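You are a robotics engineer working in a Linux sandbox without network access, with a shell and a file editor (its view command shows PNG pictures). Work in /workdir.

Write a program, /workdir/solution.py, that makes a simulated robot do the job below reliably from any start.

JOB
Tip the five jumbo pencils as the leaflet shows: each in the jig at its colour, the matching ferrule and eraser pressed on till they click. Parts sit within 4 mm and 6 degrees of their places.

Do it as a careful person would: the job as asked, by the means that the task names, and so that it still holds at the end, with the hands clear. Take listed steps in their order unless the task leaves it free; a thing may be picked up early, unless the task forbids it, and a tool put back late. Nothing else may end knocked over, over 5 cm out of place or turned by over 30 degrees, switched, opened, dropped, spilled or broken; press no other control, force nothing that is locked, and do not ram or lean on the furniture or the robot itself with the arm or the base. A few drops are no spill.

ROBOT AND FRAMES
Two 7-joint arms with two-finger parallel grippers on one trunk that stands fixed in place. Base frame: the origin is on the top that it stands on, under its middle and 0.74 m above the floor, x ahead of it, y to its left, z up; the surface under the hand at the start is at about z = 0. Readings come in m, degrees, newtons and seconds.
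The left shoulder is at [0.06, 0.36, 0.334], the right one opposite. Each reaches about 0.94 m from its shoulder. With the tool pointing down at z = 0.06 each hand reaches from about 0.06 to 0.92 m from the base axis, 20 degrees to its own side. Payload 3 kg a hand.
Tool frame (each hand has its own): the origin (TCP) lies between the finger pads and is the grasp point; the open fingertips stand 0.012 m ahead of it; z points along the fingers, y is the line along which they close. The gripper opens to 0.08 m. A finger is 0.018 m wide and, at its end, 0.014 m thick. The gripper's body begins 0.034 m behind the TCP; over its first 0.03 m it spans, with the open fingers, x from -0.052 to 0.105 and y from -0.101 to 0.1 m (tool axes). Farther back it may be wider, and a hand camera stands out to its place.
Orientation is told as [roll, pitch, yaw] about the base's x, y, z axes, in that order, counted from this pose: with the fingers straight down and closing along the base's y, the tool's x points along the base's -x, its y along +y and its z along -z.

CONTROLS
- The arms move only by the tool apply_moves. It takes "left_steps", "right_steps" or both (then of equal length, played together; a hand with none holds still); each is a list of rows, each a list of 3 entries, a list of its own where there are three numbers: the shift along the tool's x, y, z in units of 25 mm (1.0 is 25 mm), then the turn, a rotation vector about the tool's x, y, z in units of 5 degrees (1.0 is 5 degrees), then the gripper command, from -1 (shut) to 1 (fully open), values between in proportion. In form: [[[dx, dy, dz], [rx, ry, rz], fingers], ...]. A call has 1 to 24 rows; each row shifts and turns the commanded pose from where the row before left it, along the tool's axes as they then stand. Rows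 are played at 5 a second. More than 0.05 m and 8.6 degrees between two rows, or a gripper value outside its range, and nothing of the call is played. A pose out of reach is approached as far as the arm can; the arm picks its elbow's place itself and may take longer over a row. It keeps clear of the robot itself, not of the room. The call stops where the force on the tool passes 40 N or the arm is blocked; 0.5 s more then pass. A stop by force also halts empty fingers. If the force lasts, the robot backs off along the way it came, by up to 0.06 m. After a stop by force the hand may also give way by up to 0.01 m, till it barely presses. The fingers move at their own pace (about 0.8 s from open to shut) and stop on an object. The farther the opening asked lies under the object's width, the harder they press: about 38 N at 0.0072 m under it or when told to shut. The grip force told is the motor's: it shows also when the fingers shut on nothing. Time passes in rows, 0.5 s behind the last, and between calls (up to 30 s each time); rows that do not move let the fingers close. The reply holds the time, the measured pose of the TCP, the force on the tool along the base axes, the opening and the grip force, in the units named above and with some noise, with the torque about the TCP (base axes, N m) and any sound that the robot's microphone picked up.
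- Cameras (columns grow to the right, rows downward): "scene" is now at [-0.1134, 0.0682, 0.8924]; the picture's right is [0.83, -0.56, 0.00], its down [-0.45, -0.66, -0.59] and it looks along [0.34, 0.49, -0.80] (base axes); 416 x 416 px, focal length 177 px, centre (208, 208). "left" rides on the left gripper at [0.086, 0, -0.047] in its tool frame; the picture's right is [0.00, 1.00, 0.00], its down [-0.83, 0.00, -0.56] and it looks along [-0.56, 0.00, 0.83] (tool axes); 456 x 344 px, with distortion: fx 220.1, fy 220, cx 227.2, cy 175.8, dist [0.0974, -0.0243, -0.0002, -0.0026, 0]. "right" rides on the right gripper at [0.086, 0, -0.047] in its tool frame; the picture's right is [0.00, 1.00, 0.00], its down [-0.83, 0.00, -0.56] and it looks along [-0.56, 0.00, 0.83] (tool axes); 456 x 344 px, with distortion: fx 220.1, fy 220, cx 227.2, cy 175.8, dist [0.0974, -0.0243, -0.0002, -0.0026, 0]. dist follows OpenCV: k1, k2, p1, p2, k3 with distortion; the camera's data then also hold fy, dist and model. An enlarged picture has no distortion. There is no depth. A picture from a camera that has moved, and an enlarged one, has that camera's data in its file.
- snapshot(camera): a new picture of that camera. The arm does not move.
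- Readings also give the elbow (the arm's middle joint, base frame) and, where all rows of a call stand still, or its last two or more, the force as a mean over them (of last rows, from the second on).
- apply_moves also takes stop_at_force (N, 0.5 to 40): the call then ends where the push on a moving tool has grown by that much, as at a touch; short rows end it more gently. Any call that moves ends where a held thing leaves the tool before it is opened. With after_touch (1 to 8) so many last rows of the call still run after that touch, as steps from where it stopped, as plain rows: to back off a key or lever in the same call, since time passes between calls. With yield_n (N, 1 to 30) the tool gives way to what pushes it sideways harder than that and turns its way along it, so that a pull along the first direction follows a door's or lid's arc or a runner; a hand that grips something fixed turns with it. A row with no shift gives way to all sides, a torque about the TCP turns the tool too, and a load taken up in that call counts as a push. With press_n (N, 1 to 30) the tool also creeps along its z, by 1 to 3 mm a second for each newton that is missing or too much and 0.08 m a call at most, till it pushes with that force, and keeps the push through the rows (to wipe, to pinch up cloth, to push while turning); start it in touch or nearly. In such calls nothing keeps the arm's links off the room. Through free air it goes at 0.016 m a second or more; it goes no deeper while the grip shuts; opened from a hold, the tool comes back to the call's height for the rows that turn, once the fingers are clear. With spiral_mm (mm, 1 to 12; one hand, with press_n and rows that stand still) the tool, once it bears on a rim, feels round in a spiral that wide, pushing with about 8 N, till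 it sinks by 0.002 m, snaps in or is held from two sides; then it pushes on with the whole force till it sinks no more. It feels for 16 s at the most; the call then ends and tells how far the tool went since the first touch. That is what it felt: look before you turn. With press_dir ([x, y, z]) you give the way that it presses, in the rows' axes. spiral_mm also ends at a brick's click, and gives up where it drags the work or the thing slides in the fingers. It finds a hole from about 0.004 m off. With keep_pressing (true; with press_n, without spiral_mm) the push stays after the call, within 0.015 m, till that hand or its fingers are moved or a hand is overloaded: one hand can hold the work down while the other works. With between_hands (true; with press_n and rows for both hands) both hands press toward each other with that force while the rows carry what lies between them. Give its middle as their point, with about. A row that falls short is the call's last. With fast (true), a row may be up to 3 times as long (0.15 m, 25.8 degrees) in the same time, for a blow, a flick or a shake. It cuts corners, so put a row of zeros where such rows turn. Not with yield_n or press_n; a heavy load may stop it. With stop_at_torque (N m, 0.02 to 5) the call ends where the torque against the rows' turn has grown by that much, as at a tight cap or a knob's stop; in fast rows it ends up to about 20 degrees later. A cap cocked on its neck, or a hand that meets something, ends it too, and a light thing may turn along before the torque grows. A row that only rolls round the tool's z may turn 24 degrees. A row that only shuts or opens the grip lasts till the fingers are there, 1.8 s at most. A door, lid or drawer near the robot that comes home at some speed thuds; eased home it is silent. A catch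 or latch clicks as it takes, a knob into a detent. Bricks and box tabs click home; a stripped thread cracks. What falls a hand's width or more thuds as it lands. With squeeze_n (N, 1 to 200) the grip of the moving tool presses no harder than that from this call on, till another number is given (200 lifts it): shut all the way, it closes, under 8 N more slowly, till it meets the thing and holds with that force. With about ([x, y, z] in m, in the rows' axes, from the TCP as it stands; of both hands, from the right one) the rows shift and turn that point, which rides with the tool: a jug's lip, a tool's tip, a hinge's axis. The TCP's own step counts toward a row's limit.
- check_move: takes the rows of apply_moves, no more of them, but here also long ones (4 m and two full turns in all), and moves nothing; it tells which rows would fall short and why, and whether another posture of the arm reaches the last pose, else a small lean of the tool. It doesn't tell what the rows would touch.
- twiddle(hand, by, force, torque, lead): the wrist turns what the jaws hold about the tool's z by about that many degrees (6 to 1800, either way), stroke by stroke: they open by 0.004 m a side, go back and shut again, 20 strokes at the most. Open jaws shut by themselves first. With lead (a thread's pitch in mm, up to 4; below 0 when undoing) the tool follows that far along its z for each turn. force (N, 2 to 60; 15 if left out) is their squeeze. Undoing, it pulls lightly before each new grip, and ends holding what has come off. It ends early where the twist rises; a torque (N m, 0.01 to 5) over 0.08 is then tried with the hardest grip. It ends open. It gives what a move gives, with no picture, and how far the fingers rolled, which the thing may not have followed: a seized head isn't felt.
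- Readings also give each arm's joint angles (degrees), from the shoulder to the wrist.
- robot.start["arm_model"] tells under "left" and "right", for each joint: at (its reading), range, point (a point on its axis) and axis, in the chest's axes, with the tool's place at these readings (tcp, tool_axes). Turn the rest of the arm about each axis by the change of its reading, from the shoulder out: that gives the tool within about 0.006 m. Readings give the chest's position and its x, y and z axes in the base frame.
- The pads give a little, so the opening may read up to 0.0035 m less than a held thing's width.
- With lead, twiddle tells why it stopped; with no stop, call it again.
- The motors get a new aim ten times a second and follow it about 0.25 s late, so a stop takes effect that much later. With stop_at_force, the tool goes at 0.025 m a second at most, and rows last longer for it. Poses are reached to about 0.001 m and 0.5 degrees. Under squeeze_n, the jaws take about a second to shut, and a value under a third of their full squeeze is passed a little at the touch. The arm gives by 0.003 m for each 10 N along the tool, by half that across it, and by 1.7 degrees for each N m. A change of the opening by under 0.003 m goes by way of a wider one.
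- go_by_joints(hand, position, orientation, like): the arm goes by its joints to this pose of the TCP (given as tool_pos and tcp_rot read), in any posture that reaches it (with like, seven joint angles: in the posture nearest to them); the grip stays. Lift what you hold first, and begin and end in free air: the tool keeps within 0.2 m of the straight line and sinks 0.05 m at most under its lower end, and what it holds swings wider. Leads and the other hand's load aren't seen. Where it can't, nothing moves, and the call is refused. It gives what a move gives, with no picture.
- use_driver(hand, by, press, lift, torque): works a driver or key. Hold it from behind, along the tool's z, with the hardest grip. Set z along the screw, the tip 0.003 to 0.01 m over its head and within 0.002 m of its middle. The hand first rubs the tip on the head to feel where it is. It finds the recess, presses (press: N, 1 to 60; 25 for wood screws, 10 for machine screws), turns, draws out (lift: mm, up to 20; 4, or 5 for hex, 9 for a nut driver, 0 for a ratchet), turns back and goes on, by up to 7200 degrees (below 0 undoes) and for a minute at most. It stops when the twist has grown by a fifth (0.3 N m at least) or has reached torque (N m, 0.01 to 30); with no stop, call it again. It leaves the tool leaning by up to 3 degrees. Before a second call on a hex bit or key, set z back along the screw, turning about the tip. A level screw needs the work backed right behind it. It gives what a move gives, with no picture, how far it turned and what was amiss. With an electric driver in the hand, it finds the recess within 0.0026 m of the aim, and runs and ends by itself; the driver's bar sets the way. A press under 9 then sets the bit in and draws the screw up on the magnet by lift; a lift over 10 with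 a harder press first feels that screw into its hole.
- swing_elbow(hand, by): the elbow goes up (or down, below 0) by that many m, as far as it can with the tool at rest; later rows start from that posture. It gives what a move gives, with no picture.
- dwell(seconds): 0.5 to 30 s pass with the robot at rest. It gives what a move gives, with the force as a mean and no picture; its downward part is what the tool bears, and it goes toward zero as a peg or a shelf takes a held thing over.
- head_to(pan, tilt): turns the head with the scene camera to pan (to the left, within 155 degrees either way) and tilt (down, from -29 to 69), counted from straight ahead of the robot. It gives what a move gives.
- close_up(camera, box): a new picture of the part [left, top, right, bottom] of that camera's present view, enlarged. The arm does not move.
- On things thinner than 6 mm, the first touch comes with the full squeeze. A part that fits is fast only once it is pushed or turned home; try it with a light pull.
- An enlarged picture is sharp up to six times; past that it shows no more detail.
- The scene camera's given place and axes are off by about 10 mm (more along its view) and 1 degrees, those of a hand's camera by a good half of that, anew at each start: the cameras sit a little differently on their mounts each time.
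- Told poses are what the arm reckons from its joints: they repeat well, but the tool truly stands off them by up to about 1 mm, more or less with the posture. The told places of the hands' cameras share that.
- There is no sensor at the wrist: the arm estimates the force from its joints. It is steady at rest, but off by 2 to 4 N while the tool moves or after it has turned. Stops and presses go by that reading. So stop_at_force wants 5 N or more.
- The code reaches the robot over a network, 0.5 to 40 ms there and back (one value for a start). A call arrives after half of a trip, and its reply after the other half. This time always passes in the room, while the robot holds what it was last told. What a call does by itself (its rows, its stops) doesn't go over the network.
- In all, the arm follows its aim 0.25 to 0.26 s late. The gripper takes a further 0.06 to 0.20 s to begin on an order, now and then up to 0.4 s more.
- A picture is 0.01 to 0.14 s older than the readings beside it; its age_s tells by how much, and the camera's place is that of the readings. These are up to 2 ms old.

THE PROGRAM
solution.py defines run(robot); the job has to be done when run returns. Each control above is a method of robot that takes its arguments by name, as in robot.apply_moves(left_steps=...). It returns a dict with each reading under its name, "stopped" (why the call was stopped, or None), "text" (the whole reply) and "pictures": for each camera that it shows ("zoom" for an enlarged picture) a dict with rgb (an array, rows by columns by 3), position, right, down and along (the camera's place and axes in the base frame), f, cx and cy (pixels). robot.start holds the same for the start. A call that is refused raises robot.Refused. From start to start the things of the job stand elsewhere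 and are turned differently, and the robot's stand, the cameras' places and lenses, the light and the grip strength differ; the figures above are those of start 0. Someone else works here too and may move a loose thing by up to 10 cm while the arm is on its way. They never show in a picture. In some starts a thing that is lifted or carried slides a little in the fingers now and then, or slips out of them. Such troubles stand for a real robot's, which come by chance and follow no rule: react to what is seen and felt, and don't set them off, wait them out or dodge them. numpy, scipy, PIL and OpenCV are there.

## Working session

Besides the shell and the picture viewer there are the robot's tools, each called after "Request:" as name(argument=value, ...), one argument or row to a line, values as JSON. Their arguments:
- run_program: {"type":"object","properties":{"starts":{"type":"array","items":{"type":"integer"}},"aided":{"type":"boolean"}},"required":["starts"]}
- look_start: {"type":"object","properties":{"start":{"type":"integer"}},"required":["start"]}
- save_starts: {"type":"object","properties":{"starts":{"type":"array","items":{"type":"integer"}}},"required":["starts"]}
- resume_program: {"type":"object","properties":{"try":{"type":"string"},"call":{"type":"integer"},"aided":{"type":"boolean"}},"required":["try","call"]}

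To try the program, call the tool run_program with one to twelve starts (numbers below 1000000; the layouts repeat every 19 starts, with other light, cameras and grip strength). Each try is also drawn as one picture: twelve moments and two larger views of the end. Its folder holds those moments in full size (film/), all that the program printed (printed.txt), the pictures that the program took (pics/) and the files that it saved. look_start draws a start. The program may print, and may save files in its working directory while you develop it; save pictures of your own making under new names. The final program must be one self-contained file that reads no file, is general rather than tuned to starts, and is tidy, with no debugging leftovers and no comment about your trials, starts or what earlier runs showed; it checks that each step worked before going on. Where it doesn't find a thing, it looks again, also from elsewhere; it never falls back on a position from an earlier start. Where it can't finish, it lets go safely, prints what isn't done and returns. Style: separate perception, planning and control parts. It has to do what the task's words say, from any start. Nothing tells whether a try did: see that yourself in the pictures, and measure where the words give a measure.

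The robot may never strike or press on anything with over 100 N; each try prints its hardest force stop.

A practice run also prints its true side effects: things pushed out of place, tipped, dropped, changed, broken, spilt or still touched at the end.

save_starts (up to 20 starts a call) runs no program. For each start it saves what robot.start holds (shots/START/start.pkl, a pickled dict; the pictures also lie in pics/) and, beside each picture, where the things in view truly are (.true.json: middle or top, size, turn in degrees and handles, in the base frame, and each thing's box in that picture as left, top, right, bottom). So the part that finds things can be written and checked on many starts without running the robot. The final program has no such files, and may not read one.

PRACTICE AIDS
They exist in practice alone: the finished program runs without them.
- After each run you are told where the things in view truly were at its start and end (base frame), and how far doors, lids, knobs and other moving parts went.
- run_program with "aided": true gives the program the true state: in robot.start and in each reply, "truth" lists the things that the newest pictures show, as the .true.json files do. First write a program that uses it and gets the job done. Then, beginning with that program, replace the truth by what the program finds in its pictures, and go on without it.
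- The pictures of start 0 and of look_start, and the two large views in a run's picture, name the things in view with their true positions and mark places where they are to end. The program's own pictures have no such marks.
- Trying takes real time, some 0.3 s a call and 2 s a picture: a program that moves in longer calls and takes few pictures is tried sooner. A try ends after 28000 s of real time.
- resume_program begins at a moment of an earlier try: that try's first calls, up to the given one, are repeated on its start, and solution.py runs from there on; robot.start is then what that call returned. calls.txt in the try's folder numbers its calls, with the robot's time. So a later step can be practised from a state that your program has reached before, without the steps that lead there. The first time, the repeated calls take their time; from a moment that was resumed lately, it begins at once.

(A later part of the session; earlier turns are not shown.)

```bash
cd /workdir && cat mk.sh && wc -l src/*.py && cat src/1_model.py src/5_motion.py
```

```text
#!/bin/sh
# mk.sh        -> final program ; mk.sh dev [extra files] -> with the logging wrapper
if [ "$1" = dev ]; then shift; cat src/*.py dev/wrap.py "$@" > solution.py; else cat src/*.py > solution.py; fi
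python -m py_compile solution.py
  442 src/1_model.py
  217 src/2_views.py
  143 src/3_rods.py
  199 src/4_bench.py
  203 src/5_motion.py
  279 src/6_grips.py
  181 src/7_control.py
  351 src/8_job.py
 2015 total
"""Tip five jumbo pencils: stand each in the jig at its colour, then press on ferrules and erasers.

The file has five parts: models, perception, planning, control and the job itself.
Lengths are in metres and angles in degrees, in the base frame unless said otherwise.
"""
import itertools
from collections import Counter
from dataclasses import dataclass, field, replace
from functools import cached_property, lru_cache

import cv2
import numpy as np
from scipy.optimize import least_squares
from scipy.spatial.distance import cdist
from scipy.spatial.transform import Rotation

# ======================================================================================
# Models: geometry, the parts, the robot and the bench
# ======================================================================================

X, Y, UP = np.eye(3)
UPRIGHT = 0.85   # a rod whose axis rises more steeply than this stands; otherwise it lies


class Mishap(Exception):
    """A step could not be planned, or did not turn out as intended."""


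def unit(vector):
    return vector / np.linalg.norm(vector, axis=-1, keepdims=True)


def turn(axis, degrees):
    """Rotation matrix about a unit axis (a stack of them for an array of angles)."""
    return Rotation.from_rotvec(np.multiply.outer(np.radians(degrees), axis)).as_matrix()


def angle_between(a, b):
    return np.degrees(np.arccos(np.clip(unit(a) @ unit(b), -1, 1)))


def axes_along(axis):
    """Axes whose z is the given direction and whose y is level."""
    level = np.cross(UP, axis)
    level = unit(level) if np.linalg.norm(level) > 1e-6 else Y
    return np.column_stack([np.cross(level, axis), level, axis])


@dataclass(frozen=True, eq=False)
class Pose:
    p: np.ndarray
    R: np.ndarray = field(default_factory=lambda: np.eye(3))

    def __matmul__(self, other):
        return Pose(self.p + self.R @ other.p, self.R @ other.R)

    def inverse(self):
        return Pose(-self.R.T @ self.p, self.R.T)

    def apply(self, points):
        return np.asarray(points) @ self.R.T + self.p

    def shifted(self, by):
        return Pose(self.p + by, self.R)


@dataclass(frozen=True, eq=False)
class Solid:
    """A box whose cross-section is grown by a radius; with no width, a cylinder along its z."""
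    pose: Pose
    half: tuple
    radius: float = 0.0

    @staticmethod
    def cylinder(start, end, radius):
        start, end = np.asarray(start, float), np.asarray(end, float)
        pose = Pose((start + end) / 2, axes_along(unit(end - start)))
        return Solid(pose, (0, 0, np.linalg.norm(end - start) / 2), radius)

    @staticmethod
    def slab(foot, size, radius=0.0):
        return Solid(foot.shifted(UP * size[2] / 2), tuple(np.divide(size, 2)), radius)

    @property
    def top(self):
        return self.pose.p[2] + self.half[2]

    def distance(self, points):
        return rounded_box_distance((points - self.pose.p) @ self.pose.R, self.half, self.radius)


def rounded_box_distance(local_points, half, radius):
    x, y, z = np.moveaxis(np.abs(local_points) - half, -1, 0)
    return _corner_distance(_corner_distance(x, y) - radius, z)


def _corner_distance(a, b):
    return np.hypot(np.maximum(a, 0), np.maximum(b, 0)) + np.minimum(np.maximum(a, b), 0)


@dataclass(frozen=True)
class Patch:
    """A stretch of a rod that has one tint."""
    circles: tuple             # (height, radius) of the circles that bound it
    finish: str = "paint"
    shown_below: float = 1.0   # above this, another patch covers its outline
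    swell: float = 0.00005     # how much thicker or thinner it may look

    def tint(self, colour, height):
        """Close to the bench, which it mirrors, yellow metal looks as dull as brass."""
        if self.finish == "metal" and colour == "yellow" and height < 0.05:
            return "brass"
        return "wood" if self.finish == "wood" else colour


@dataclass(frozen=True, eq=False)
class Kind:
    """A sort of part. All are round rods; heights count from the rod's foot."""
    name: str
    radius: float
    length: float
    seat: float      # height of the foot over the bench once assembled
    entry: float     # how far it goes into or onto its mate
    bare: float      # length at the foot that the fingers leave free
    patches: tuple


COLOURS = ("red", "yellow", "green", "blue", "purple")   # along the jig, as the leaflet has it
PENCIL = Kind("pencil", 0.0066, 0.138, 0.006, 0.030, 0.108,
              (Patch(((0, 0.0065), (0.130, 0.0065)), shown_below=0.129, swell=0.001),
               Patch(((0.130, 0.0054), (0.137, 0.0054), (0.138, 0.0045)), "wood"),
               Patch(((0.138, 0.002),))))
FERRULE = Kind("ferrule", 0.007, 0.018, 0.136, 0.008, 0.007,
               (Patch(((0, 0.0068), (0.018, 0.0068)), "metal"),))
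ERASER = Kind("eraser", 0.0055, 0.021, 0.146, 0.008, 0.0115,
              (Patch(((0, 0.0045), (0.001, 0.0054), (0.020, 0.0054), (0.021, 0.0045))),))
KINDS = (PENCIL, FERRULE, ERASER)                        # in the order of the leaflet's steps

JIG_SIZE = (0.052, 0.248, 0.036)
JIG_EARS_SIZE = (0.028, 0.288, 0.009)
JIG_PITCH = 0.048
LABEL_SIZE = (0.012, 0.028)
LABEL_OFFSET = -0.018
BLOCK_SIZE = (0.216, 0.060, 0.032)
BLOCK_PITCH = 0.042
BLOCK_FLOOR = 0.008
BOARD_SIZE = (0.216, 0.090, 0.012)
LEAFLET_SIZE = (0.193, 0.420, 0.265)
MAST = [Solid.cylinder((0, 0, 0), (0, 0, 0.09), 0.054),   # the stand of the scene camera
        Solid(Pose(np.array([0.01, 0, 0.096])), (0.062, 0.026, 0.016), 0.005),
        Solid.cylinder((0, 0, 0.11), (-0.15, 0, 0.95), 0.034)]


def jig_point(colour, across=0.0, height=JIG_SIZE[2]):
    """A point at the station of that colour, in the jig's own frame."""
    return np.array([across, (2 - COLOURS.index(colour)) * JIG_PITCH, height])


@dataclass(eq=False)
class Part:
    """Its pose lies at the middle of its foot, z along it; None while its place is unknown."""
    kind: Kind
    colour: str
    pose: Pose = None
    fitted: bool = False
    sense: int = 0   # a tip's ends look alike, yet one alone clicks: its foot (1), its top (-1)

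    def __str__(self):
        return f"{self.colour} {self.kind.name}"

    @property
    def axis(self):
        return self.pose.R[:, 2]

    @property
    def upright(self):
        return self.axis[2] > UPRIGHT

    @property
    def inverted(self):
        return self.upright and self.sense < 0

    @property
    def stacked(self):
        return self.upright and self.pose.p[2] > PENCIL.bare

    @property
    def span(self):
        """The stretch of its length to go by in pictures."""
        if self.stacked:
            return self.kind.entry, 1
        return (self.kind.length - 0.05 if self.upright else -1), 1

    @property
    def middle(self):
        return self.at(self.kind.length / 2)

    @property
    def ends(self):
        return np.array([self.at(0), self.at(self.kind.length)])

    @property
    def poses(self):
        """The poses to grip it by: plumb if it stands; if a tip lies, with either end as foot."""
        if self.upright:
            return [Pose(self.at(self.kind.bare + 0.01) - UP * (self.kind.bare + 0.01))]
        ends = np.maximum(self.ends, (-np.inf, -np.inf, self.kind.radius))
        both = [Pose(foot, axes_along(unit(top - foot))) for foot, top in (ends, ends[::-1])]
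        if self.kind is PENCIL or self.sense:
            return [both[int(self.sense < 0)]]
        return both

    def note(self, pose):
        """Take a new pose. What is known of its ends holds if it is still about where it was."""
        now = replace(self, pose=pose)
        stayed = pose and self.pose and np.linalg.norm(now.middle - self.middle) < 0.03
        self.sense *= round(now.axis @ self.axis) if stayed else 0
        self.pose = pose

    def at(self, height):
        return self.pose.p + self.axis * height

    def solid(self):
        return Solid.cylinder(*self.ends, self.kind.radius + 0.0015)


@dataclass
class Bench:
    """What is known of the things around the robot."""
    parts: list
    jig: Pose = None
    leaflets: list = field(default_factory=list)
    trays: list = field(default_factory=list)     # the pencil block and the tip board
    clutter: list = field(default_factory=list)

    def part(self, kind, colour):
        return next(p for p in self.parts if p.kind is kind and p.colour == colour)

    def stack(self, part):
        """The parts of the same colour that go under this one, from the jig up."""
        return [self.part(kind, part.colour) for kind in KINDS[:KINDS.index(part.kind)]]

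    def seat(self, part):
        return Pose(self.jig.apply(jig_point(part.colour, height=part.kind.seat)))

    def loose_tips(self):
        return [part for part in self.parts
                if part.kind is not PENCIL and part.pose is not None and not part.fitted]

    def tips_near(self, parts):
        """The other loose tips that may be in the way of these parts, the nearest first."""
        distances = {tip: min((np.linalg.norm(tip.middle - p.middle) for p in parts), default=1)
                     for tip in self.loose_tips() if tip not in parts}
        return sorted((tip for tip in distances if distances[tip] < 0.06), key=distances.get)

    def ready_parts(self):
        """The parts that are still to be fitted and have all that goes under them in place."""
        return [part for part in self.parts
                if not part.fitted and all(under.fitted for under in self.stack(part))]

    def seated_solids(self, part):
        """The other parts that may be in their seats by the time this one is due."""
        return [replace(other, pose=self.seat(other)).solid() for other in self.parts
                if other.kind.seat < part.kind.seat
                or other.kind is part.kind and other.colour != part.colour]

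    def jig_solids(self):
        if self.jig is None:
            return []
        return [Solid.slab(self.jig, size, 0.0005) for size in (JIG_SIZE, JIG_EARS_SIZE)]

    def block_holes(self):
        return [block.pose.apply(X * step * BLOCK_PITCH) for block in self.trays
                if block.top > BOARD_SIZE[2] + 0.005 for step in range(-2, 3)]

    def walls(self):
        """Bounds for the arms: the bench's depth, and their own room or that of the kit."""
        across = 0.0 if self.jig is None else self.jig.p[1]
        middles = (X * 1.71, X * -1.3, Y * (1 + max(0.7, across + 0.55)),
                   Y * (-1 + min(-0.7, across - 0.7)))
        return [Solid(Pose(middle), (1, 1, 2)) for middle in middles]

    def furniture(self):
        return MAST + self.walls() + self.jig_solids() + self.leaflets + self.trays + self.clutter

    def part_solids(self, without=()):
        names = [str(part) for part in without]
        return [p.solid() for p in self.parts if p.pose is not None and str(p) not in names]

    def solids(self, without=()):
        return self.furniture() + self.part_solids(without)

    def rested(self, kind, pose):
        """A part's pose, raised if it was seen lower than the surface under it allows."""
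        middle = pose.apply(UP * kind.length / 2)
        if pose.R[2, 2] > UPRIGHT:
            return pose.shifted(UP * max(0, -pose.p[2]))
        return pose.shifted(UP * np.clip(self.ground(middle) + kind.radius - middle[2], 0, 0.004))

    def ground(self, point):
        """Height of the surface under a point."""
        spot = np.array([point[0], point[1], 0.004])
        return max([s.top for s in self.jig_solids() + self.trays if s.distance(spot) < -s.radius],
                   default=0.0)


def leaflet_solids(foot):
    """The two leaning faces of a tent card."""
    depth, width, height = LEAFLET_SIZE
    lean = np.degrees(np.arctan2(depth / 2, height))
    half = (0.002, width / 2 + 0.004, np.hypot(depth / 2, height) / 2 + 0.008)
    return [Solid(foot @ Pose(np.array([side * depth / 4, 0, height / 2]), turn(Y, -side * lean)),
                  half, 0.006) for side in (-1, 1)]


FULL_OPENING = 0.08
FINGERTIP = 0.012
FINGER_HALF_WIDTH = 0.009
PAD_CORNER = (0.009, 0.0094, 0.0109)
TOOL_DOWN = np.diag([-1.0, 1.0, -1.0])
CAMERA_MOUNT = Pose(np.array([0.086, 0, -0.047]), turn(Y, -34.2) @ turn(UP, 90))


def tool_axes(yaw, pitch):
    """Tool pointing down; a positive pitch leans the hand away from its camera's side."""
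    return turn(UP, yaw) @ turn(Y, pitch) @ TOOL_DOWN


def _box_skin(x, y, z, spacing):
    ticks = [np.linspace(a, b, int(np.ceil((b - a) / spacing)) + 1) for a, b in (x, y, z)]
    grid = np.stack(np.meshgrid(*ticks, indexing="ij"), -1)
    skin = np.ones(grid.shape[:3], bool)
    skin[1:-1, 1:-1, 1:-1] = False
    return grid[skin]


def finger_points(opening):
    """Points on the finger at +y, in the tool frame."""
    width = (-FINGER_HALF_WIDTH, FINGER_HALF_WIDTH)
    return np.vstack([_box_skin(width, (0, 0.0145), (-0.009, FINGERTIP), 0.0055),
                      _box_skin((-0.01, 0.01), (0.008, 0.021), (-0.019, -0.012), 0.008),
                      _box_skin((-0.011, 0.011), (0.01, 0.026), (-0.036, -0.022), 0.008)
                      ]) + Y * opening / 2


@lru_cache(maxsize=None)
def hand_points(opening):
    """Points on the hand in the tool frame, and the margin that each has to keep."""
    finger = finger_points(opening)
    body = np.vstack([_box_skin((-0.019, 0.019), (-0.1, 0.1), (-0.066, -0.036), 0.0125),
                      _box_skin((-0.029, 0.029), (-0.1, 0.1), (-0.16, -0.08), 0.017),
                      _box_skin((-0.052, -0.03), (-0.016, 0.016), (-0.098, -0.048), 0.012),
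                      _box_skin((-0.075, -0.04), (-0.08, 0.08), (-0.14, -0.13), 0.02),
                      _box_skin((0.03, 0.08), (-0.005, 0.005), (-0.09, -0.074), 0.012),
                      CAMERA_MOUNT.apply(_box_skin((-0.012, 0.012), (-0.012, 0.012),
                                                   (-0.028, -0.004), 0.012))])
    points = np.vstack([finger, finger * (1, -1, 1), body])
    return points, np.r_[np.zeros(2 * len(finger)), np.full(len(body), 0.004)]


class ArmModel:
    """Kinematics and bulk of an arm. The left one is the mirror image of the right one."""

    UPPER = np.array([0.0825, 0, 0.316])
    FORE = np.array([-0.0825, 0, 0.384])
    HAND = np.array([-0.088, 0, 0.207])
    # Balls (x, y, z, radius) that fill the links, in the frames of `_frames`.
    BALLS = (((0, 0, -0.3, 0.07), (0, 0, -0.24, 0.066), (0, 0, -0.18, 0.062), (0, 0, -0.12, 0.062),
              (-0.07, 0, -0.3, 0.095)),
             ((0, 0.06, 0, 0.065), (0, -0.06, 0, 0.065), (0, 0.035, -0.07, 0.06),
              (0, -0.035, -0.07, 0.06)),
             ((0, 0, 0.08, 0.07), (0, 0, 0.16, 0.062), (0.03, 0, 0.24, 0.07),
              (0.0825, 0.055, 0.316, 0.06), (0.0825, -0.055, 0.316, 0.06)),
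             ((0, 0, -0.3, 0.065), (0, 0, -0.22, 0.06), (0, 0.05, -0.14, 0.045),
              (0, -0.05, -0.14, 0.045), (0, 0.07, -0.07, 0.042), (0, -0.07, -0.07, 0.042),
              (0, 0.075, 0, 0.054), (0, -0.075, 0, 0.054), (0, 0.035, 0, 0.054),
              (0, -0.035, 0, 0.054), (0, 0, 0, 0.055)),
             ((-0.044, 0, 0, 0.054), (-0.088, 0, -0.035, 0.05), (-0.088, 0, 0.01, 0.048),
              (-0.088, 0, 0.045, 0.047), (-0.088, 0, 0.075, 0.047)))
    TRUNK = slice(0, 9)        # the balls of base and shoulder
    WRIST = slice(-10, None)   # the balls next to the hand

    def __init__(self, description, chest):
        self.shoulder = np.add(chest, description["point"][0])
        self.limits = np.array(description["range"])
        self.side = np.sign(self.shoulder[1])
        self._mirror = np.diag([1.0, -self.side, 1.0])

    def _frames(self, joints):
        turns = Rotation.from_rotvec(np.radians(joints)[:, None] * [UP, Y, UP, Y, UP, Y, UP])
        first, second, third, fourth, fifth, sixth, seventh = turns.as_matrix()
        origin = np.zeros(3)
        upper = first @ second @ third
        fore = upper @ fourth
        wrist = upper @ self.UPPER + fore @ self.FORE
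        hand = fore @ fifth @ sixth
        return [Pose(origin), Pose(origin, first), Pose(origin, upper), Pose(wrist, fore @ fifth),
                Pose(wrist, hand), Pose(wrist + hand @ self.HAND, hand @ seventh)]

    def tool(self, joints):
        tool = self._frames(joints)[-1]
        return Pose(self._mirror @ tool.p + self.shoulder, self._mirror @ tool.R @ self._mirror)

    def balls(self, joints):
        centres = [frame.apply(np.array(balls)[:, :3])
                   for frame, balls in zip(self._frames(joints), self.BALLS)]
        radii = np.array([ball[3] for balls in self.BALLS for ball in balls])
        return np.vstack(centres) @ self._mirror + self.shoulder, radii

    def postures(self, tool, margin=4.0):
        """Joint angles that reach a tool pose, one row each, found by stepping the last joint."""
        last = np.arange(self.limits[6, 0], self.limits[6, 1], 3.0)
        hand = self._mirror @ tool.R @ self._mirror @ turn(UP, -last)
        wrist = self._mirror @ (tool.p - self.shoulder) - hand @ self.HAND
        upper, fore = np.linalg.norm(self.UPPER), np.linalg.norm(self.FORE)
        bend = ((wrist ** 2).sum(1) - upper ** 2 - fore ** 2) / (2 * upper * fore)
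        fourth = np.degrees(np.arccos(np.clip(bend, -1, 1))) + angle_between(self.UPPER, self.FORE)
        in_fore = turn(Y, -fourth) @ self.UPPER + self.FORE
        in_hand = np.einsum("nji,nj->ni", hand, wrist)
        fold = in_fore[:, 2] / np.hypot(in_hand[:, 0], in_hand[:, 2])
        rows = np.flatnonzero((np.abs(bend) < 0.96) & (np.abs(fold) < 1))
        if not len(rows):
            return np.empty((0, 7))
        sense = np.repeat([1, -1], len(rows))
        rows = np.tile(rows, 2)
        last, hand, fourth, in_fore, in_hand, fold = (
            values[rows] for values in (last, hand, fourth, in_fore, in_hand, fold))
        sixth = np.degrees(sense * np.arccos(fold) - np.arctan2(in_hand[:, 0], in_hand[:, 2]))
        folded = np.einsum("nij,nj->ni", turn(Y, sixth), in_hand)
        fifth = np.degrees(np.arctan2(0, in_fore[:, 0]) - np.arctan2(folded[:, 1], folded[:, 0]))
        arm = hand @ turn(Y, -sixth) @ turn(UP, -fifth) @ turn(Y, -fourth)
        shoulder = np.degrees([np.arctan2(arm[:, 1, 2], arm[:, 0, 2]),
                               np.arccos(np.clip(arm[:, 2, 2], -1, 1)),
                               np.arctan2(arm[:, 2, 1], -arm[:, 2, 0])]).T
        joints = np.column_stack([shoulder, fourth, fifth, sixth, last])
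        joints = np.vstack([joints, joints * (1, -1, 1, 1, 1, 1, 1) + (180, 0, 180, 0, 0, 0, 0)])
        joints[:, :6] = (joints[:, :6] + 180) % 360 - 180
        return joints[self.slack(joints).min(1) > margin]

    def slack(self, joints):
        """How far each joint is from its nearer limit."""
        return np.minimum(joints - self.limits[:, 0], self.limits[:, 1] - joints)


# ======================================================================================
# Planning: where the arms may go, and how a part is gripped
# ======================================================================================

TRAVEL_HEIGHT = 0.19    # what the hand and its load clear on their way, if they can
PLUMB_RISE = 0.03       # the hand stops this far over its goal for a look, then goes straight down
HAND_GAP = 0.0008
ARM_GAPS = (0.012, 0.015, 0.03, 0.03)   # limb to things, hand to limb, wrist to trunk, arm to arm
TRAVEL_GAPS = (0.012, 0.02, 0.015, 0.03, 0.045)   # the hand's gap and the arm's, on longer ways
PARKED = np.array([-40.0, -45.0, 0.0, 140.0, 0.0, 85.0, 0.0])


class Obstacles:
    """Solids, stacked for quick distance queries."""

    def __init__(self, solids):
        self._middle = np.array([s.pose.p for s in solids])[:, None]
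        self._axes = np.array([s.pose.R for s in solids])
        self._half = np.array([s.half for s in solids], float)[:, None]
        self._radius = np.array([s.radius for s in solids])[:, None]

    def _distances(self, points, which=slice(None)):
        local = (points - self._middle[which]) @ self._axes[which]
        return rounded_box_distance(local, self._half[which], self._radius[which])

    def gaps(self, points, margins=0.0, reach=0.03):
        """The least gap between the points and each solid that may be within reach of them."""
        centre = points.mean(0, keepdims=True)
        spread = np.max(np.linalg.norm(points - centre, axis=1) + margins)
        near = self._distances(centre)[:, 0] < spread + reach
        return (self._distances(points, near) - margins).min(1)


class Room:
    """The free space of one arm, with its fingers at some opening and perhaps a load."""

    def __init__(self, model, solids, other_arm, opening, load=None, shunned=()):
        self.model = model
        self._obstacles = Obstacles(solids)
        self._other_arm = other_arm
        self._shunned = shunned   # tool poses that have been tried in vain
        self._points, self._margins = hand_points(round(opening, 3))
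        if load is not None:
            heights = np.linspace(0.007, load.part.kind.length - 0.007, 14)
            self._points = np.vstack([self._points, load.grip.apply(np.outer(heights, UP))])
            self._margins = np.r_[self._margins, np.full(len(heights), 0.007)]

    def lowest(self, tool):
        return (tool.apply(self._points)[:, 2] - self._margins).min()

    def hand_gaps(self, tool):
        return self._obstacles.gaps(tool.apply(self._points), self._margins)

    def hand_gap(self, tool):
        return self.hand_gaps(tool).min(initial=self.lowest(tool))

    def crowding(self, tool):
        """A cost that grows as things come close to the hand; infinite if they would touch."""
        gaps = self.hand_gaps(tool)
        if gaps.min(initial=self.lowest(tool)) < HAND_GAP:
            return np.inf
        tight, near = (np.sum(np.maximum(0, 1 - gaps / reach) ** 2) for reach in (0.008, 0.03))
        likeness = sum(max(0, 1 - np.linalg.norm(tool.R - old.R) / 1.2) for old in self._shunned
                       if np.linalg.norm(tool.p - old.p) < 0.02)
        return 4 * tight + near + 3.5 * likeness

    def arm_gaps(self, joints):
        """The gaps that a posture leaves, in the order of ARM_GAPS."""
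        centres, radii = self.model.balls(joints)
        hand = self.model.tool(joints).apply(self._points[::2]), self._margins[::2]
        trunk, wrist = self.model.TRUNK, self.model.WRIST
        limb = centres[trunk.stop:], radii[trunk.stop:]
        return np.array([
            self._obstacles.gaps(*limb).min(initial=(limb[0][:, 2] - limb[1]).min()),
            _ball_gap(hand, (centres[:wrist.start], radii[:wrist.start])),
            _ball_gap((centres[wrist], radii[wrist]), (centres[trunk], radii[trunk])),
            min(_ball_gap(hand, self._other_arm), _ball_gap(limb, self._other_arm))])

    def posture(self, tool, near=None):
        """A clear posture for a tool pose: an easy one, or one that follows on from `near`."""
        if self.hand_gap(tool) < HAND_GAP:
            return None
        options = self.model.postures(tool, margin=6.0 if near is None else 3.0)
        cost = self.strain(options)
        if near is not None:
            change = joint_distance(options, near)
            options, cost = options[change < 35], (cost + change / 10)[change < 35]
        return next((joints for joints in options[np.argsort(cost)[:24:2]]
                     if (self.arm_gaps(joints) > ARM_GAPS).all()), None)

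    def strain(self, joints):
        """How awkward a posture is: near its limits, twisted, across, stretched or folded."""
        cramped = np.maximum(0, 1 - self.model.slack(joints) / 25) ** 2
        twisted = (joints[..., 2] / 70) ** 2 + (joints[..., 4] / 90) ** 2
        beyond = np.maximum(0, (joints[..., [0, 3, 5]] - (45, 100, 20)) * (1, -1, -1) / 25) ** 2
        return 3 * cramped.sum(-1) + twisted + beyond.sum(-1)

    def unease(self, joints):
        """The strain of a posture, and a cost for coming near the other arm."""
        return self.strain(joints) + 100 * max(0, 0.055 - self.arm_gaps(joints)[-1])

    def lookouts(self, tool, joints):
        """Poses left and right of a tool pose, from which the camera sees what is under it."""
        across = tool.R[:, 1]
        back = 0.03 * max(0, unit(tool.R @ CAMERA_MOUNT.p)[2]) * np.cross(across, UP)
        shares = (1, 0.7) if self.lowest(tool) > 0.1 else ()
        for share, rise in itertools.product(shares, (0, 0.015, 0.03)):
            tools = [tool.shifted(share * (back + across * aside) + UP * rise)
                     for aside in np.linspace(-0.025, 0.025, 5)]
            if all(self.hand_gap(each) > 0.005 and self.posture(each, joints) is not None
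                   for each in tools):
                return tools[::4]
        return [tool]

    def climb(self, joints, height, drift):
        """The posture after the tool has risen as much of that height as it can, and the rise."""
        start, risen = self.model.tool(joints), 0.0
        for rise in np.linspace(PLUMB_RISE, height, 2 + int(height / 0.025)):
            higher = self.posture(raised(start, rise, drift), near=joints)
            if higher is None:
                break
            joints, risen = higher, rise
        return joints, risen

    def route(self, start, goal):
        """Postures that lead from start to goal on straight lines in joint space."""
        def gaps_at(joints):
            return np.r_[self.hand_gap(self.model.tool(joints)), self.arm_gaps(joints)]

        def is_free(joints):
            wanted = [gaps + 0.0005 * joint_distance(joints, end) for end, gaps in ends]
            return self.model.tool(joints).R[2, 2] < 0.1 \
                and (gaps_at(joints) > np.min([TRAVEL_GAPS, *wanted], axis=0)).all()

        ends = [(joints, gaps_at(joints) - 0.002) for joints in (start, goal)]
        for stops in self._detours(start, goal):
            legs = list(zip([start] + stops, stops + [goal]))
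            if all(map(is_free, itertools.chain(stops, *(_samples(a, b) for a, b in legs)))):
                return [stop for a, b in legs
                        for stop in np.linspace(a, b, 2 + int(joint_distance(a, b) / 45))[1:]]
        raise Mishap("no free way for the arm")

    def _detours(self, start, goal):
        yield []
        for rise in (0.06, 0.12, 0.2):
            higher = [self.posture(self.model.tool(q).shifted(UP * rise)) for q in (start, goal)]
            higher = [q for q in higher if q is not None]
            yield from ([q] for q in higher)
            yield higher
        chance = np.random.default_rng(0)
        low, high = (self.model.limits + (10, -10)).T
        for spread in np.linspace(8, 45, 400):
            for around in ([(start + goal) / 2], [start, goal]):
                yield [np.clip(q + chance.normal(0, spread, 7), low, high) for q in around]


def _samples(start, goal):
    """Postures between two others, spread out at first and then filling in."""
    samples = np.linspace(start, goal, 3 + int(joint_distance(start, goal) / 1.5))[1:-1]
    return itertools.chain(*(samples[first::4] for first in (3, 1, 2, 0)))


def _ball_gap(some, others):
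    return (cdist(some[0], others[0]) - some[1][:, None] - others[1]).min()


def joint_distance(a, b):
    """The largest change of a joint, counting less for those that move the hand less."""
    return (np.abs(a - b) * (1, 1, 1, 1, 0.6, 0.6, 0.4)).max(-1)


def raised(tool, rise, drift):
    """A tool pose on the way up: plumb at first, then drifting sideways as it rises."""
    return tool.shifted(UP * rise + drift * max(0, rise - PLUMB_RISE))


def viewpoint(target, yaw, pitch, distance):
    """The tool pose from which the hand camera looks straight at a point."""
    axes = tool_axes(yaw, pitch)
    return Pose(target - axes @ CAMERA_MOUNT.apply(UP * distance), axes)


def station(ahead, across):
    """The tool pose from which the hand camera looks down on the bench from high up."""
    return viewpoint(np.array([ahead, across, 0]), 0, 34, 0.43)


def calibration_postures(room, target, count=9):
    """Postures from which the camera sees a point in ways that differ as much as possible."""
    for distances, step, most in (((0.27, 0.35, 0.43), 30, 1.5), ((0.3, 0.37, 0.44, 0.5), 15, 3)):
        tools = [viewpoint(target, yaw, pitch, distance) for distance in distances
                 for yaw in range(-180, 180, step) for pitch in (0, 20, 40, 55)]
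        options = [(tool, room.posture(tool)) for tool in tools if room.hand_gap(tool) > 0.02]
        options = [(tool, q) for tool, q in options if q is not None and room.unease(q) < most]
        if len(options) > count:
            break
    chosen = options[:1]
    while len(chosen) < min(count, len(options)):
        chosen.append(max(options, key=lambda option: min(
            np.linalg.norm(option[0].R - tool.R) for tool, _ in chosen)))
    return sorted((q for _, q in chosen), key=lambda q: q[-1])
```

```bash
cd /workdir && cat src/6_grips.py
```

```text
# --- Grips, and the ways down to a part and to its seat

APPROACH_OPENING = 0.026
UPRIGHT_SLANTS = (0, 12, -12, 25, -25, 38, 48, 54)
RIGHTING_SLANTS = (-42, -48, -55, -63, 63, -72, 72)
LYING_SLANTS = (90, -78, 78, -63, 63, -48, 48)


@dataclass
class Load:
    part: Part
    grip: Pose   # the part's pose in the tool frame


@dataclass
class Descent:
    """A tool pose, and the posture above it from which the tool goes down."""
    tool: Pose
    hover: np.ndarray
    cost: float


def grip_pose(kind, slant, lying, bare, aside=0.0):
    """A part between the pads, slanted against the fingers, with its foot sticking out."""
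    axes = tool_axes(0, slant).T
    out = -axes[:, 2]
    side = 1 if out[0] > 0 else -1
    through = np.array([aside, 0, 0.004])
    if lying:
        lowest_corner = np.array([-side * FINGER_HALF_WIDTH, 0, FINGERTIP])
        through = lowest_corner + side * np.cross(Y, out) * (kind.radius - 0.0015)
    to_edges = ((side * FINGER_HALF_WIDTH, 0, FINGERTIP) - through)[::2]
    in_pads = (np.abs(to_edges) / np.maximum(np.abs(out[::2]), 1e-6)).min()
    return Pose(through + out * (in_pads + bare + 0.0025 * min(1, abs(slant) / 35)), axes)


def grips(part, for_seating):
    """The ways of holding a part as it stands or lies."""
    kind = part.kind
    if part.upright and not part.inverted:
        return [grip_pose(kind, slant, False, kind.bare, aside) for slant in UPRIGHT_SLANTS
                for aside in ((0,) if for_seating else (0, 0.004, -0.004))]
    if for_seating or part.inverted:
        return [grip_pose(kind, slant, True, kind.bare) for slant in RIGHTING_SLANTS]
    return list(fetching_grips(kind, 360 // len(part.poses)))


def fetching_grips(kind, most_skew):
    """Grips that only serve to shift a lying part: a tip may also be held askew or end to end."""
    middle = Pose(UP * kind.length / 2)
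    offsets = np.linspace(-0.054, 0.054, 7) if kind is PENCIL else (0, 0.005, -0.005, 0.009, -0.009)
    for slant, offset in itertools.product(LYING_SLANTS, offsets):
        at_middle = grip_pose(kind, slant, True, kind.length / 2 - 0.012 + offset) @ middle
        inside = min(FINGER_HALF_WIDTH - abs(at_middle.p[0]), FINGERTIP - at_middle.p[2])
        for skew in range(0, most_skew, 180 if kind is PENCIL else 10):
            if kind is PENCIL or inside > (0.002 if 10 < skew % 90 < 80 else -0.001):
                yield Pose(at_middle.p, at_middle.R @ turn(X, skew)) @ middle.inverse()


def off_centre(choices):
    """These grips, also shallower, and with the part nearer to one of the open fingers."""
    return [grip.shifted(Y * aside + UP * out) for grip in choices
            for aside in (0, 0.0035, -0.0035) for out in (0, 0.002)]


def pared(solids):
    """The solids with no more margin round them than a careful move needs."""
    return [replace(solid, radius=solid.radius - 0.0045 * (solid.top > 0.1 and solid not in MAST))
            for solid in solids]


def is_askew(grip):
    return abs(grip.R[1, 2]) > 0.1


def opening_for(grip):
    """How wide the fingers stand while they pass a part."""
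    return APPROACH_OPENING + min(0.008, 0.02 * abs(grip.R[1, 2]))


def tools_around(poses, grip):
    """The tool poses that hold a part at these poses in this grip, closing along a level line."""
    return [Pose(pose.p, pose.R @ spin) @ grip.inverse() for pose in poses
            for spin in turn(UP, range(0, 360, 10 if pose.R[2, 2] > UPRIGHT else 180))]


def tool_on(poses, grip, planned):
    """A planned tool pose, moved to where the part or its seat has now been seen."""
    return min(tools_around(poses, grip), key=lambda tool: np.linalg.norm(tool.R - planned.R))


def between_pads(part, tool, opening, planned):
    """How a part sits in the tool once the fingers have centred it, foot and top as planned."""
    middle, axis = tool.inverse().apply(part.middle) * (1, 0, 1), part.axis @ tool.R
    askew = opening > 2 * part.kind.radius + 0.001
    axis = unit(axis * (1, askew, 1)) * np.sign(axis @ planned.R[:, 2])
    level = unit(np.cross(axis, planned.R[:, 0]))
    return Pose(middle - axis * part.kind.length / 2,
                np.column_stack([np.cross(level, axis), level, axis]))


def best_descent(room, poses, grip, budget=np.inf):
    """The roomiest and easiest descent to a part at one of these poses; None if over budget."""
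    options = [(room.crowding(tool) + (angle_between(tool.R[:, 2], -UP) / 45) ** 2, tool)
               for tool in tools_around(poses, grip)]
    best = None
    for cost, tool in sorted(options, key=lambda option: option[0]):
        joints = room.posture(tool) if cost < budget else None
        if joints is None:
            continue
        below = room.unease(joints)
        wanted = TRAVEL_HEIGHT + np.linalg.norm(grip.p) - tool.p[2]
        outward = unit((tool.p - room.model.shoulder) * (1, 1, 0))
        for lean in (0, 0.4, 0.8):
            if cost + lean + below < budget:
                hover, rise = room.climb(joints, wanted, lean * outward)
                whole = cost + lean + max(below, room.unease(hover)) + 20 * (wanted - rise)
                if rise >= min(0.06, wanted) and whole < budget:
                    best, budget = Descent(tool, hover, whole), whole - 0.05
    return best


def free_places(solids, kind, lying, around, count=9):
    """Poses for a part, standing or lying, on the clearest spots of the bench."""
    obstacles = Obstacles(solids)
    spots = [np.array([x, around[1] + y, 0.0])
             for x in np.arange(0.18, 0.47, 0.02) for y in np.arange(-0.5, 0.5, 0.02)]

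    def room_at(spot):
        low, high = (obstacles.gaps((spot + UP * height)[None], reach=0.17).min(initial=0.17)
                     for height in (0.005, 0.1))
        return min(low - kind.length / 2, 0.4 * high) - 0.03 * np.linalg.norm(spot - around)

    chosen = []
    for spot in sorted(spots, key=room_at, reverse=True):
        if len(chosen) < count and all(np.linalg.norm(spot - other) > 0.09 for other in chosen):
            chosen.append(spot)
    poses = [Pose(spot) for spot in chosen]
    if lying:
        poses = [Pose(spot + UP * kind.radius - axis * kind.length / 2, axes_along(axis))
                 for spot in chosen for axis in turn(UP, range(0, 360, 30)) @ X]
    spine = np.outer(np.linspace(0, kind.length, 12), UP)
    return [pose for pose in poses if obstacles.gaps(pose.apply(spine)).min(initial=1) > 0.02]


@dataclass
class Move:
    """A part to pick, by which arm and how, and the places to leave it at (none for its seat)."""
    part: Part
    side: str
    grip: Pose
    descent: Descent
    cost: float
    places: list = None


def easy_cost(part):
    """Where seating a part costs more than this, other moves that may ease it come first."""
    return 7.0 if part.upright else 10.0


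class Planner:
    """Decides which part is to go where next."""

    def __init__(self, bench, models):
        self.bench = bench
        self.models = models
        self.shunned = []   # the tool poses of attempts that have not succeeded
        self._shifts = Counter()
        self._later_costs = {}

    def room(self, side, solids, opening=APPROACH_OPENING, load=None):
        """An arm's room while the other one is parked."""
        other = next(model for name, model in self.models.items() if name != side)
        return Room(self.models[side], solids, other.balls(PARKED), opening, load, self.shunned)

    def next_move(self, due):
        """A move that seats one of the parts that are due, or that makes way for that."""
        move = next(filter(None, self._moves(due)), None)
        if move is None:
            raise Mishap(f"there is no way to grip the {due[0]}")
        self._shifts[move.part] += bool(move.places)
        return move

    def places(self, part, lying):
        solids = self.bench.solids([part]) + self.bench.seated_solids(part)
        return free_places(solids, part.kind, lying, self.bench.jig.p)

    def _moves(self, due):
        """Moves in their order of preference, with None for those that are not possible."""
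        yield from (self._aside(part, np.inf) for part in due if part.inverted)
        due = [part for part in due if not part.inverted]
        if any(part.kind is PENCIL for part in due):
            yield from self._precautions()
        for share in (1, 1.5, np.inf):
            for part in due:
                yield self._seating(part, self.bench.solids([part]), share * easy_cost(part))
            for part in due + self.bench.tips_near(due):
                yield self._aside(part, share * easy_cost(part) - 2)
        yield from (self._aside(part, np.inf, tight=True) for part in due)

    def _precautions(self):
        """Moves of the tips that will be hard to get at once the pencils stand in the jig."""
        tips = sorted(self.bench.loose_tips(), key=self._later_cost)
        trapped = [tip for tip in tips if np.isinf(self._later_cost(tip))]
        yield from (self._aside(tip, self._later_cost(tip)) for tip in tips
                    if self._later_cost(tip) > easy_cost(tip))
        yield from (self._aside(tip, 2 * easy_cost(tip)) for tip in self.bench.tips_near(trapped))
        yield from (self._aside(tip, np.inf, tight=True) for tip in trapped)

    def _picks(self, part, choices, solids, budget, spread=3):
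        """The easiest beginnings of a move, with one of these grips."""
        picks = []
        for side, grip in itertools.product(self.models, choices):
            room, doubt = self.room(side, solids, opening_for(grip)), 3 * is_askew(grip)
            if descent := best_descent(room, part.poses, grip, budget - doubt):
                picks.append(Move(part, side, grip, descent, descent.cost + doubt))
                budget = min(budget, picks[-1].cost + spread)
        return sorted(picks, key=lambda pick: pick.cost)[:14]

    def _complete(self, picks, places, solids, budget):
        """The easiest whole move that begins with one of these picks; None if over budget."""
        best = None
        for pick in picks:
            room = self.room(pick.side, solids, opening_for(pick.grip))
            goals = places or [self.bench.seat(pick.part)]
            if put := best_descent(room, goals, pick.grip, budget - pick.cost):
                best = replace(pick, cost=pick.cost + put.cost, places=places)
                budget = best.cost - 0.1
        return best

    def _seating(self, part, solids, budget):
        picks = self._picks(part, grips(part, True), solids, budget, spread=np.inf)
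        return self._complete(picks, None, solids, budget)

    def _later_solids(self, part):
        """What may stand around a part by the time it is due."""
        gone = [p for p in self.bench.parts if p.fitted or p.kind.seat < part.kind.seat]
        return self.bench.solids([part, *gone]) + self.bench.seated_solids(part)

    def _later_cost(self, tip):
        """What it will cost to seat a tip from where it is now."""
        if tip.pose not in self._later_costs:
            moves = (self._seating(tip, self._later_solids(tip), share * easy_cost(tip))
                     for share in (1, 2))
            self._later_costs[tip.pose] = next((move.cost for move in moves if move), np.inf)
        return self._later_costs[tip.pose]

    def _rated_places(self, part):
        """Free places for a part, each with the cost of seating the part from there."""
        there = [replace(part, pose=place)
                 for place in self.places(part, part.inverted or not part.upright)]
        costs = {moved.pose: np.inf for moved in there}
        for side, sample in itertools.product(self.models, there[:1]):
            room = self.room(side, self._later_solids(part))
            puts = {grip: put.cost for grip in grips(sample, True)
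                    if (put := best_descent(room, [self.bench.seat(part)], grip))}
            for grip, moved in itertools.product(sorted(puts, key=puts.get)[:5:2], there):
                if pick := best_descent(room, moved.poses, grip, costs[moved.pose] - puts[grip]):
                    costs[moved.pose] = pick.cost + puts[grip]
        return costs

    def _aside(self, part, budget, tight=False):
        """A move to a free place from which the part is easy to seat."""
        if self._shifts[part] >= (1 if np.isfinite(budget) else 6):
            return None
        solids = self.bench.solids([part])
        if tight:
            picks = self._picks(part, off_centre(grips(part, False)), pared(solids), budget)
        else:
            picks = self._picks(part, grips(part, False), solids, budget)
        costs = self._rated_places(part) if picks else {}
        least = min(costs.values(), default=0)
        choices = ([place for place in costs if costs[place] <= least + slack]
                   for slack in (1.5, 4, budget))
        return next(filter(None, (self._complete(picks, places, solids, budget)
                                  for places in choices if places)), None)
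```

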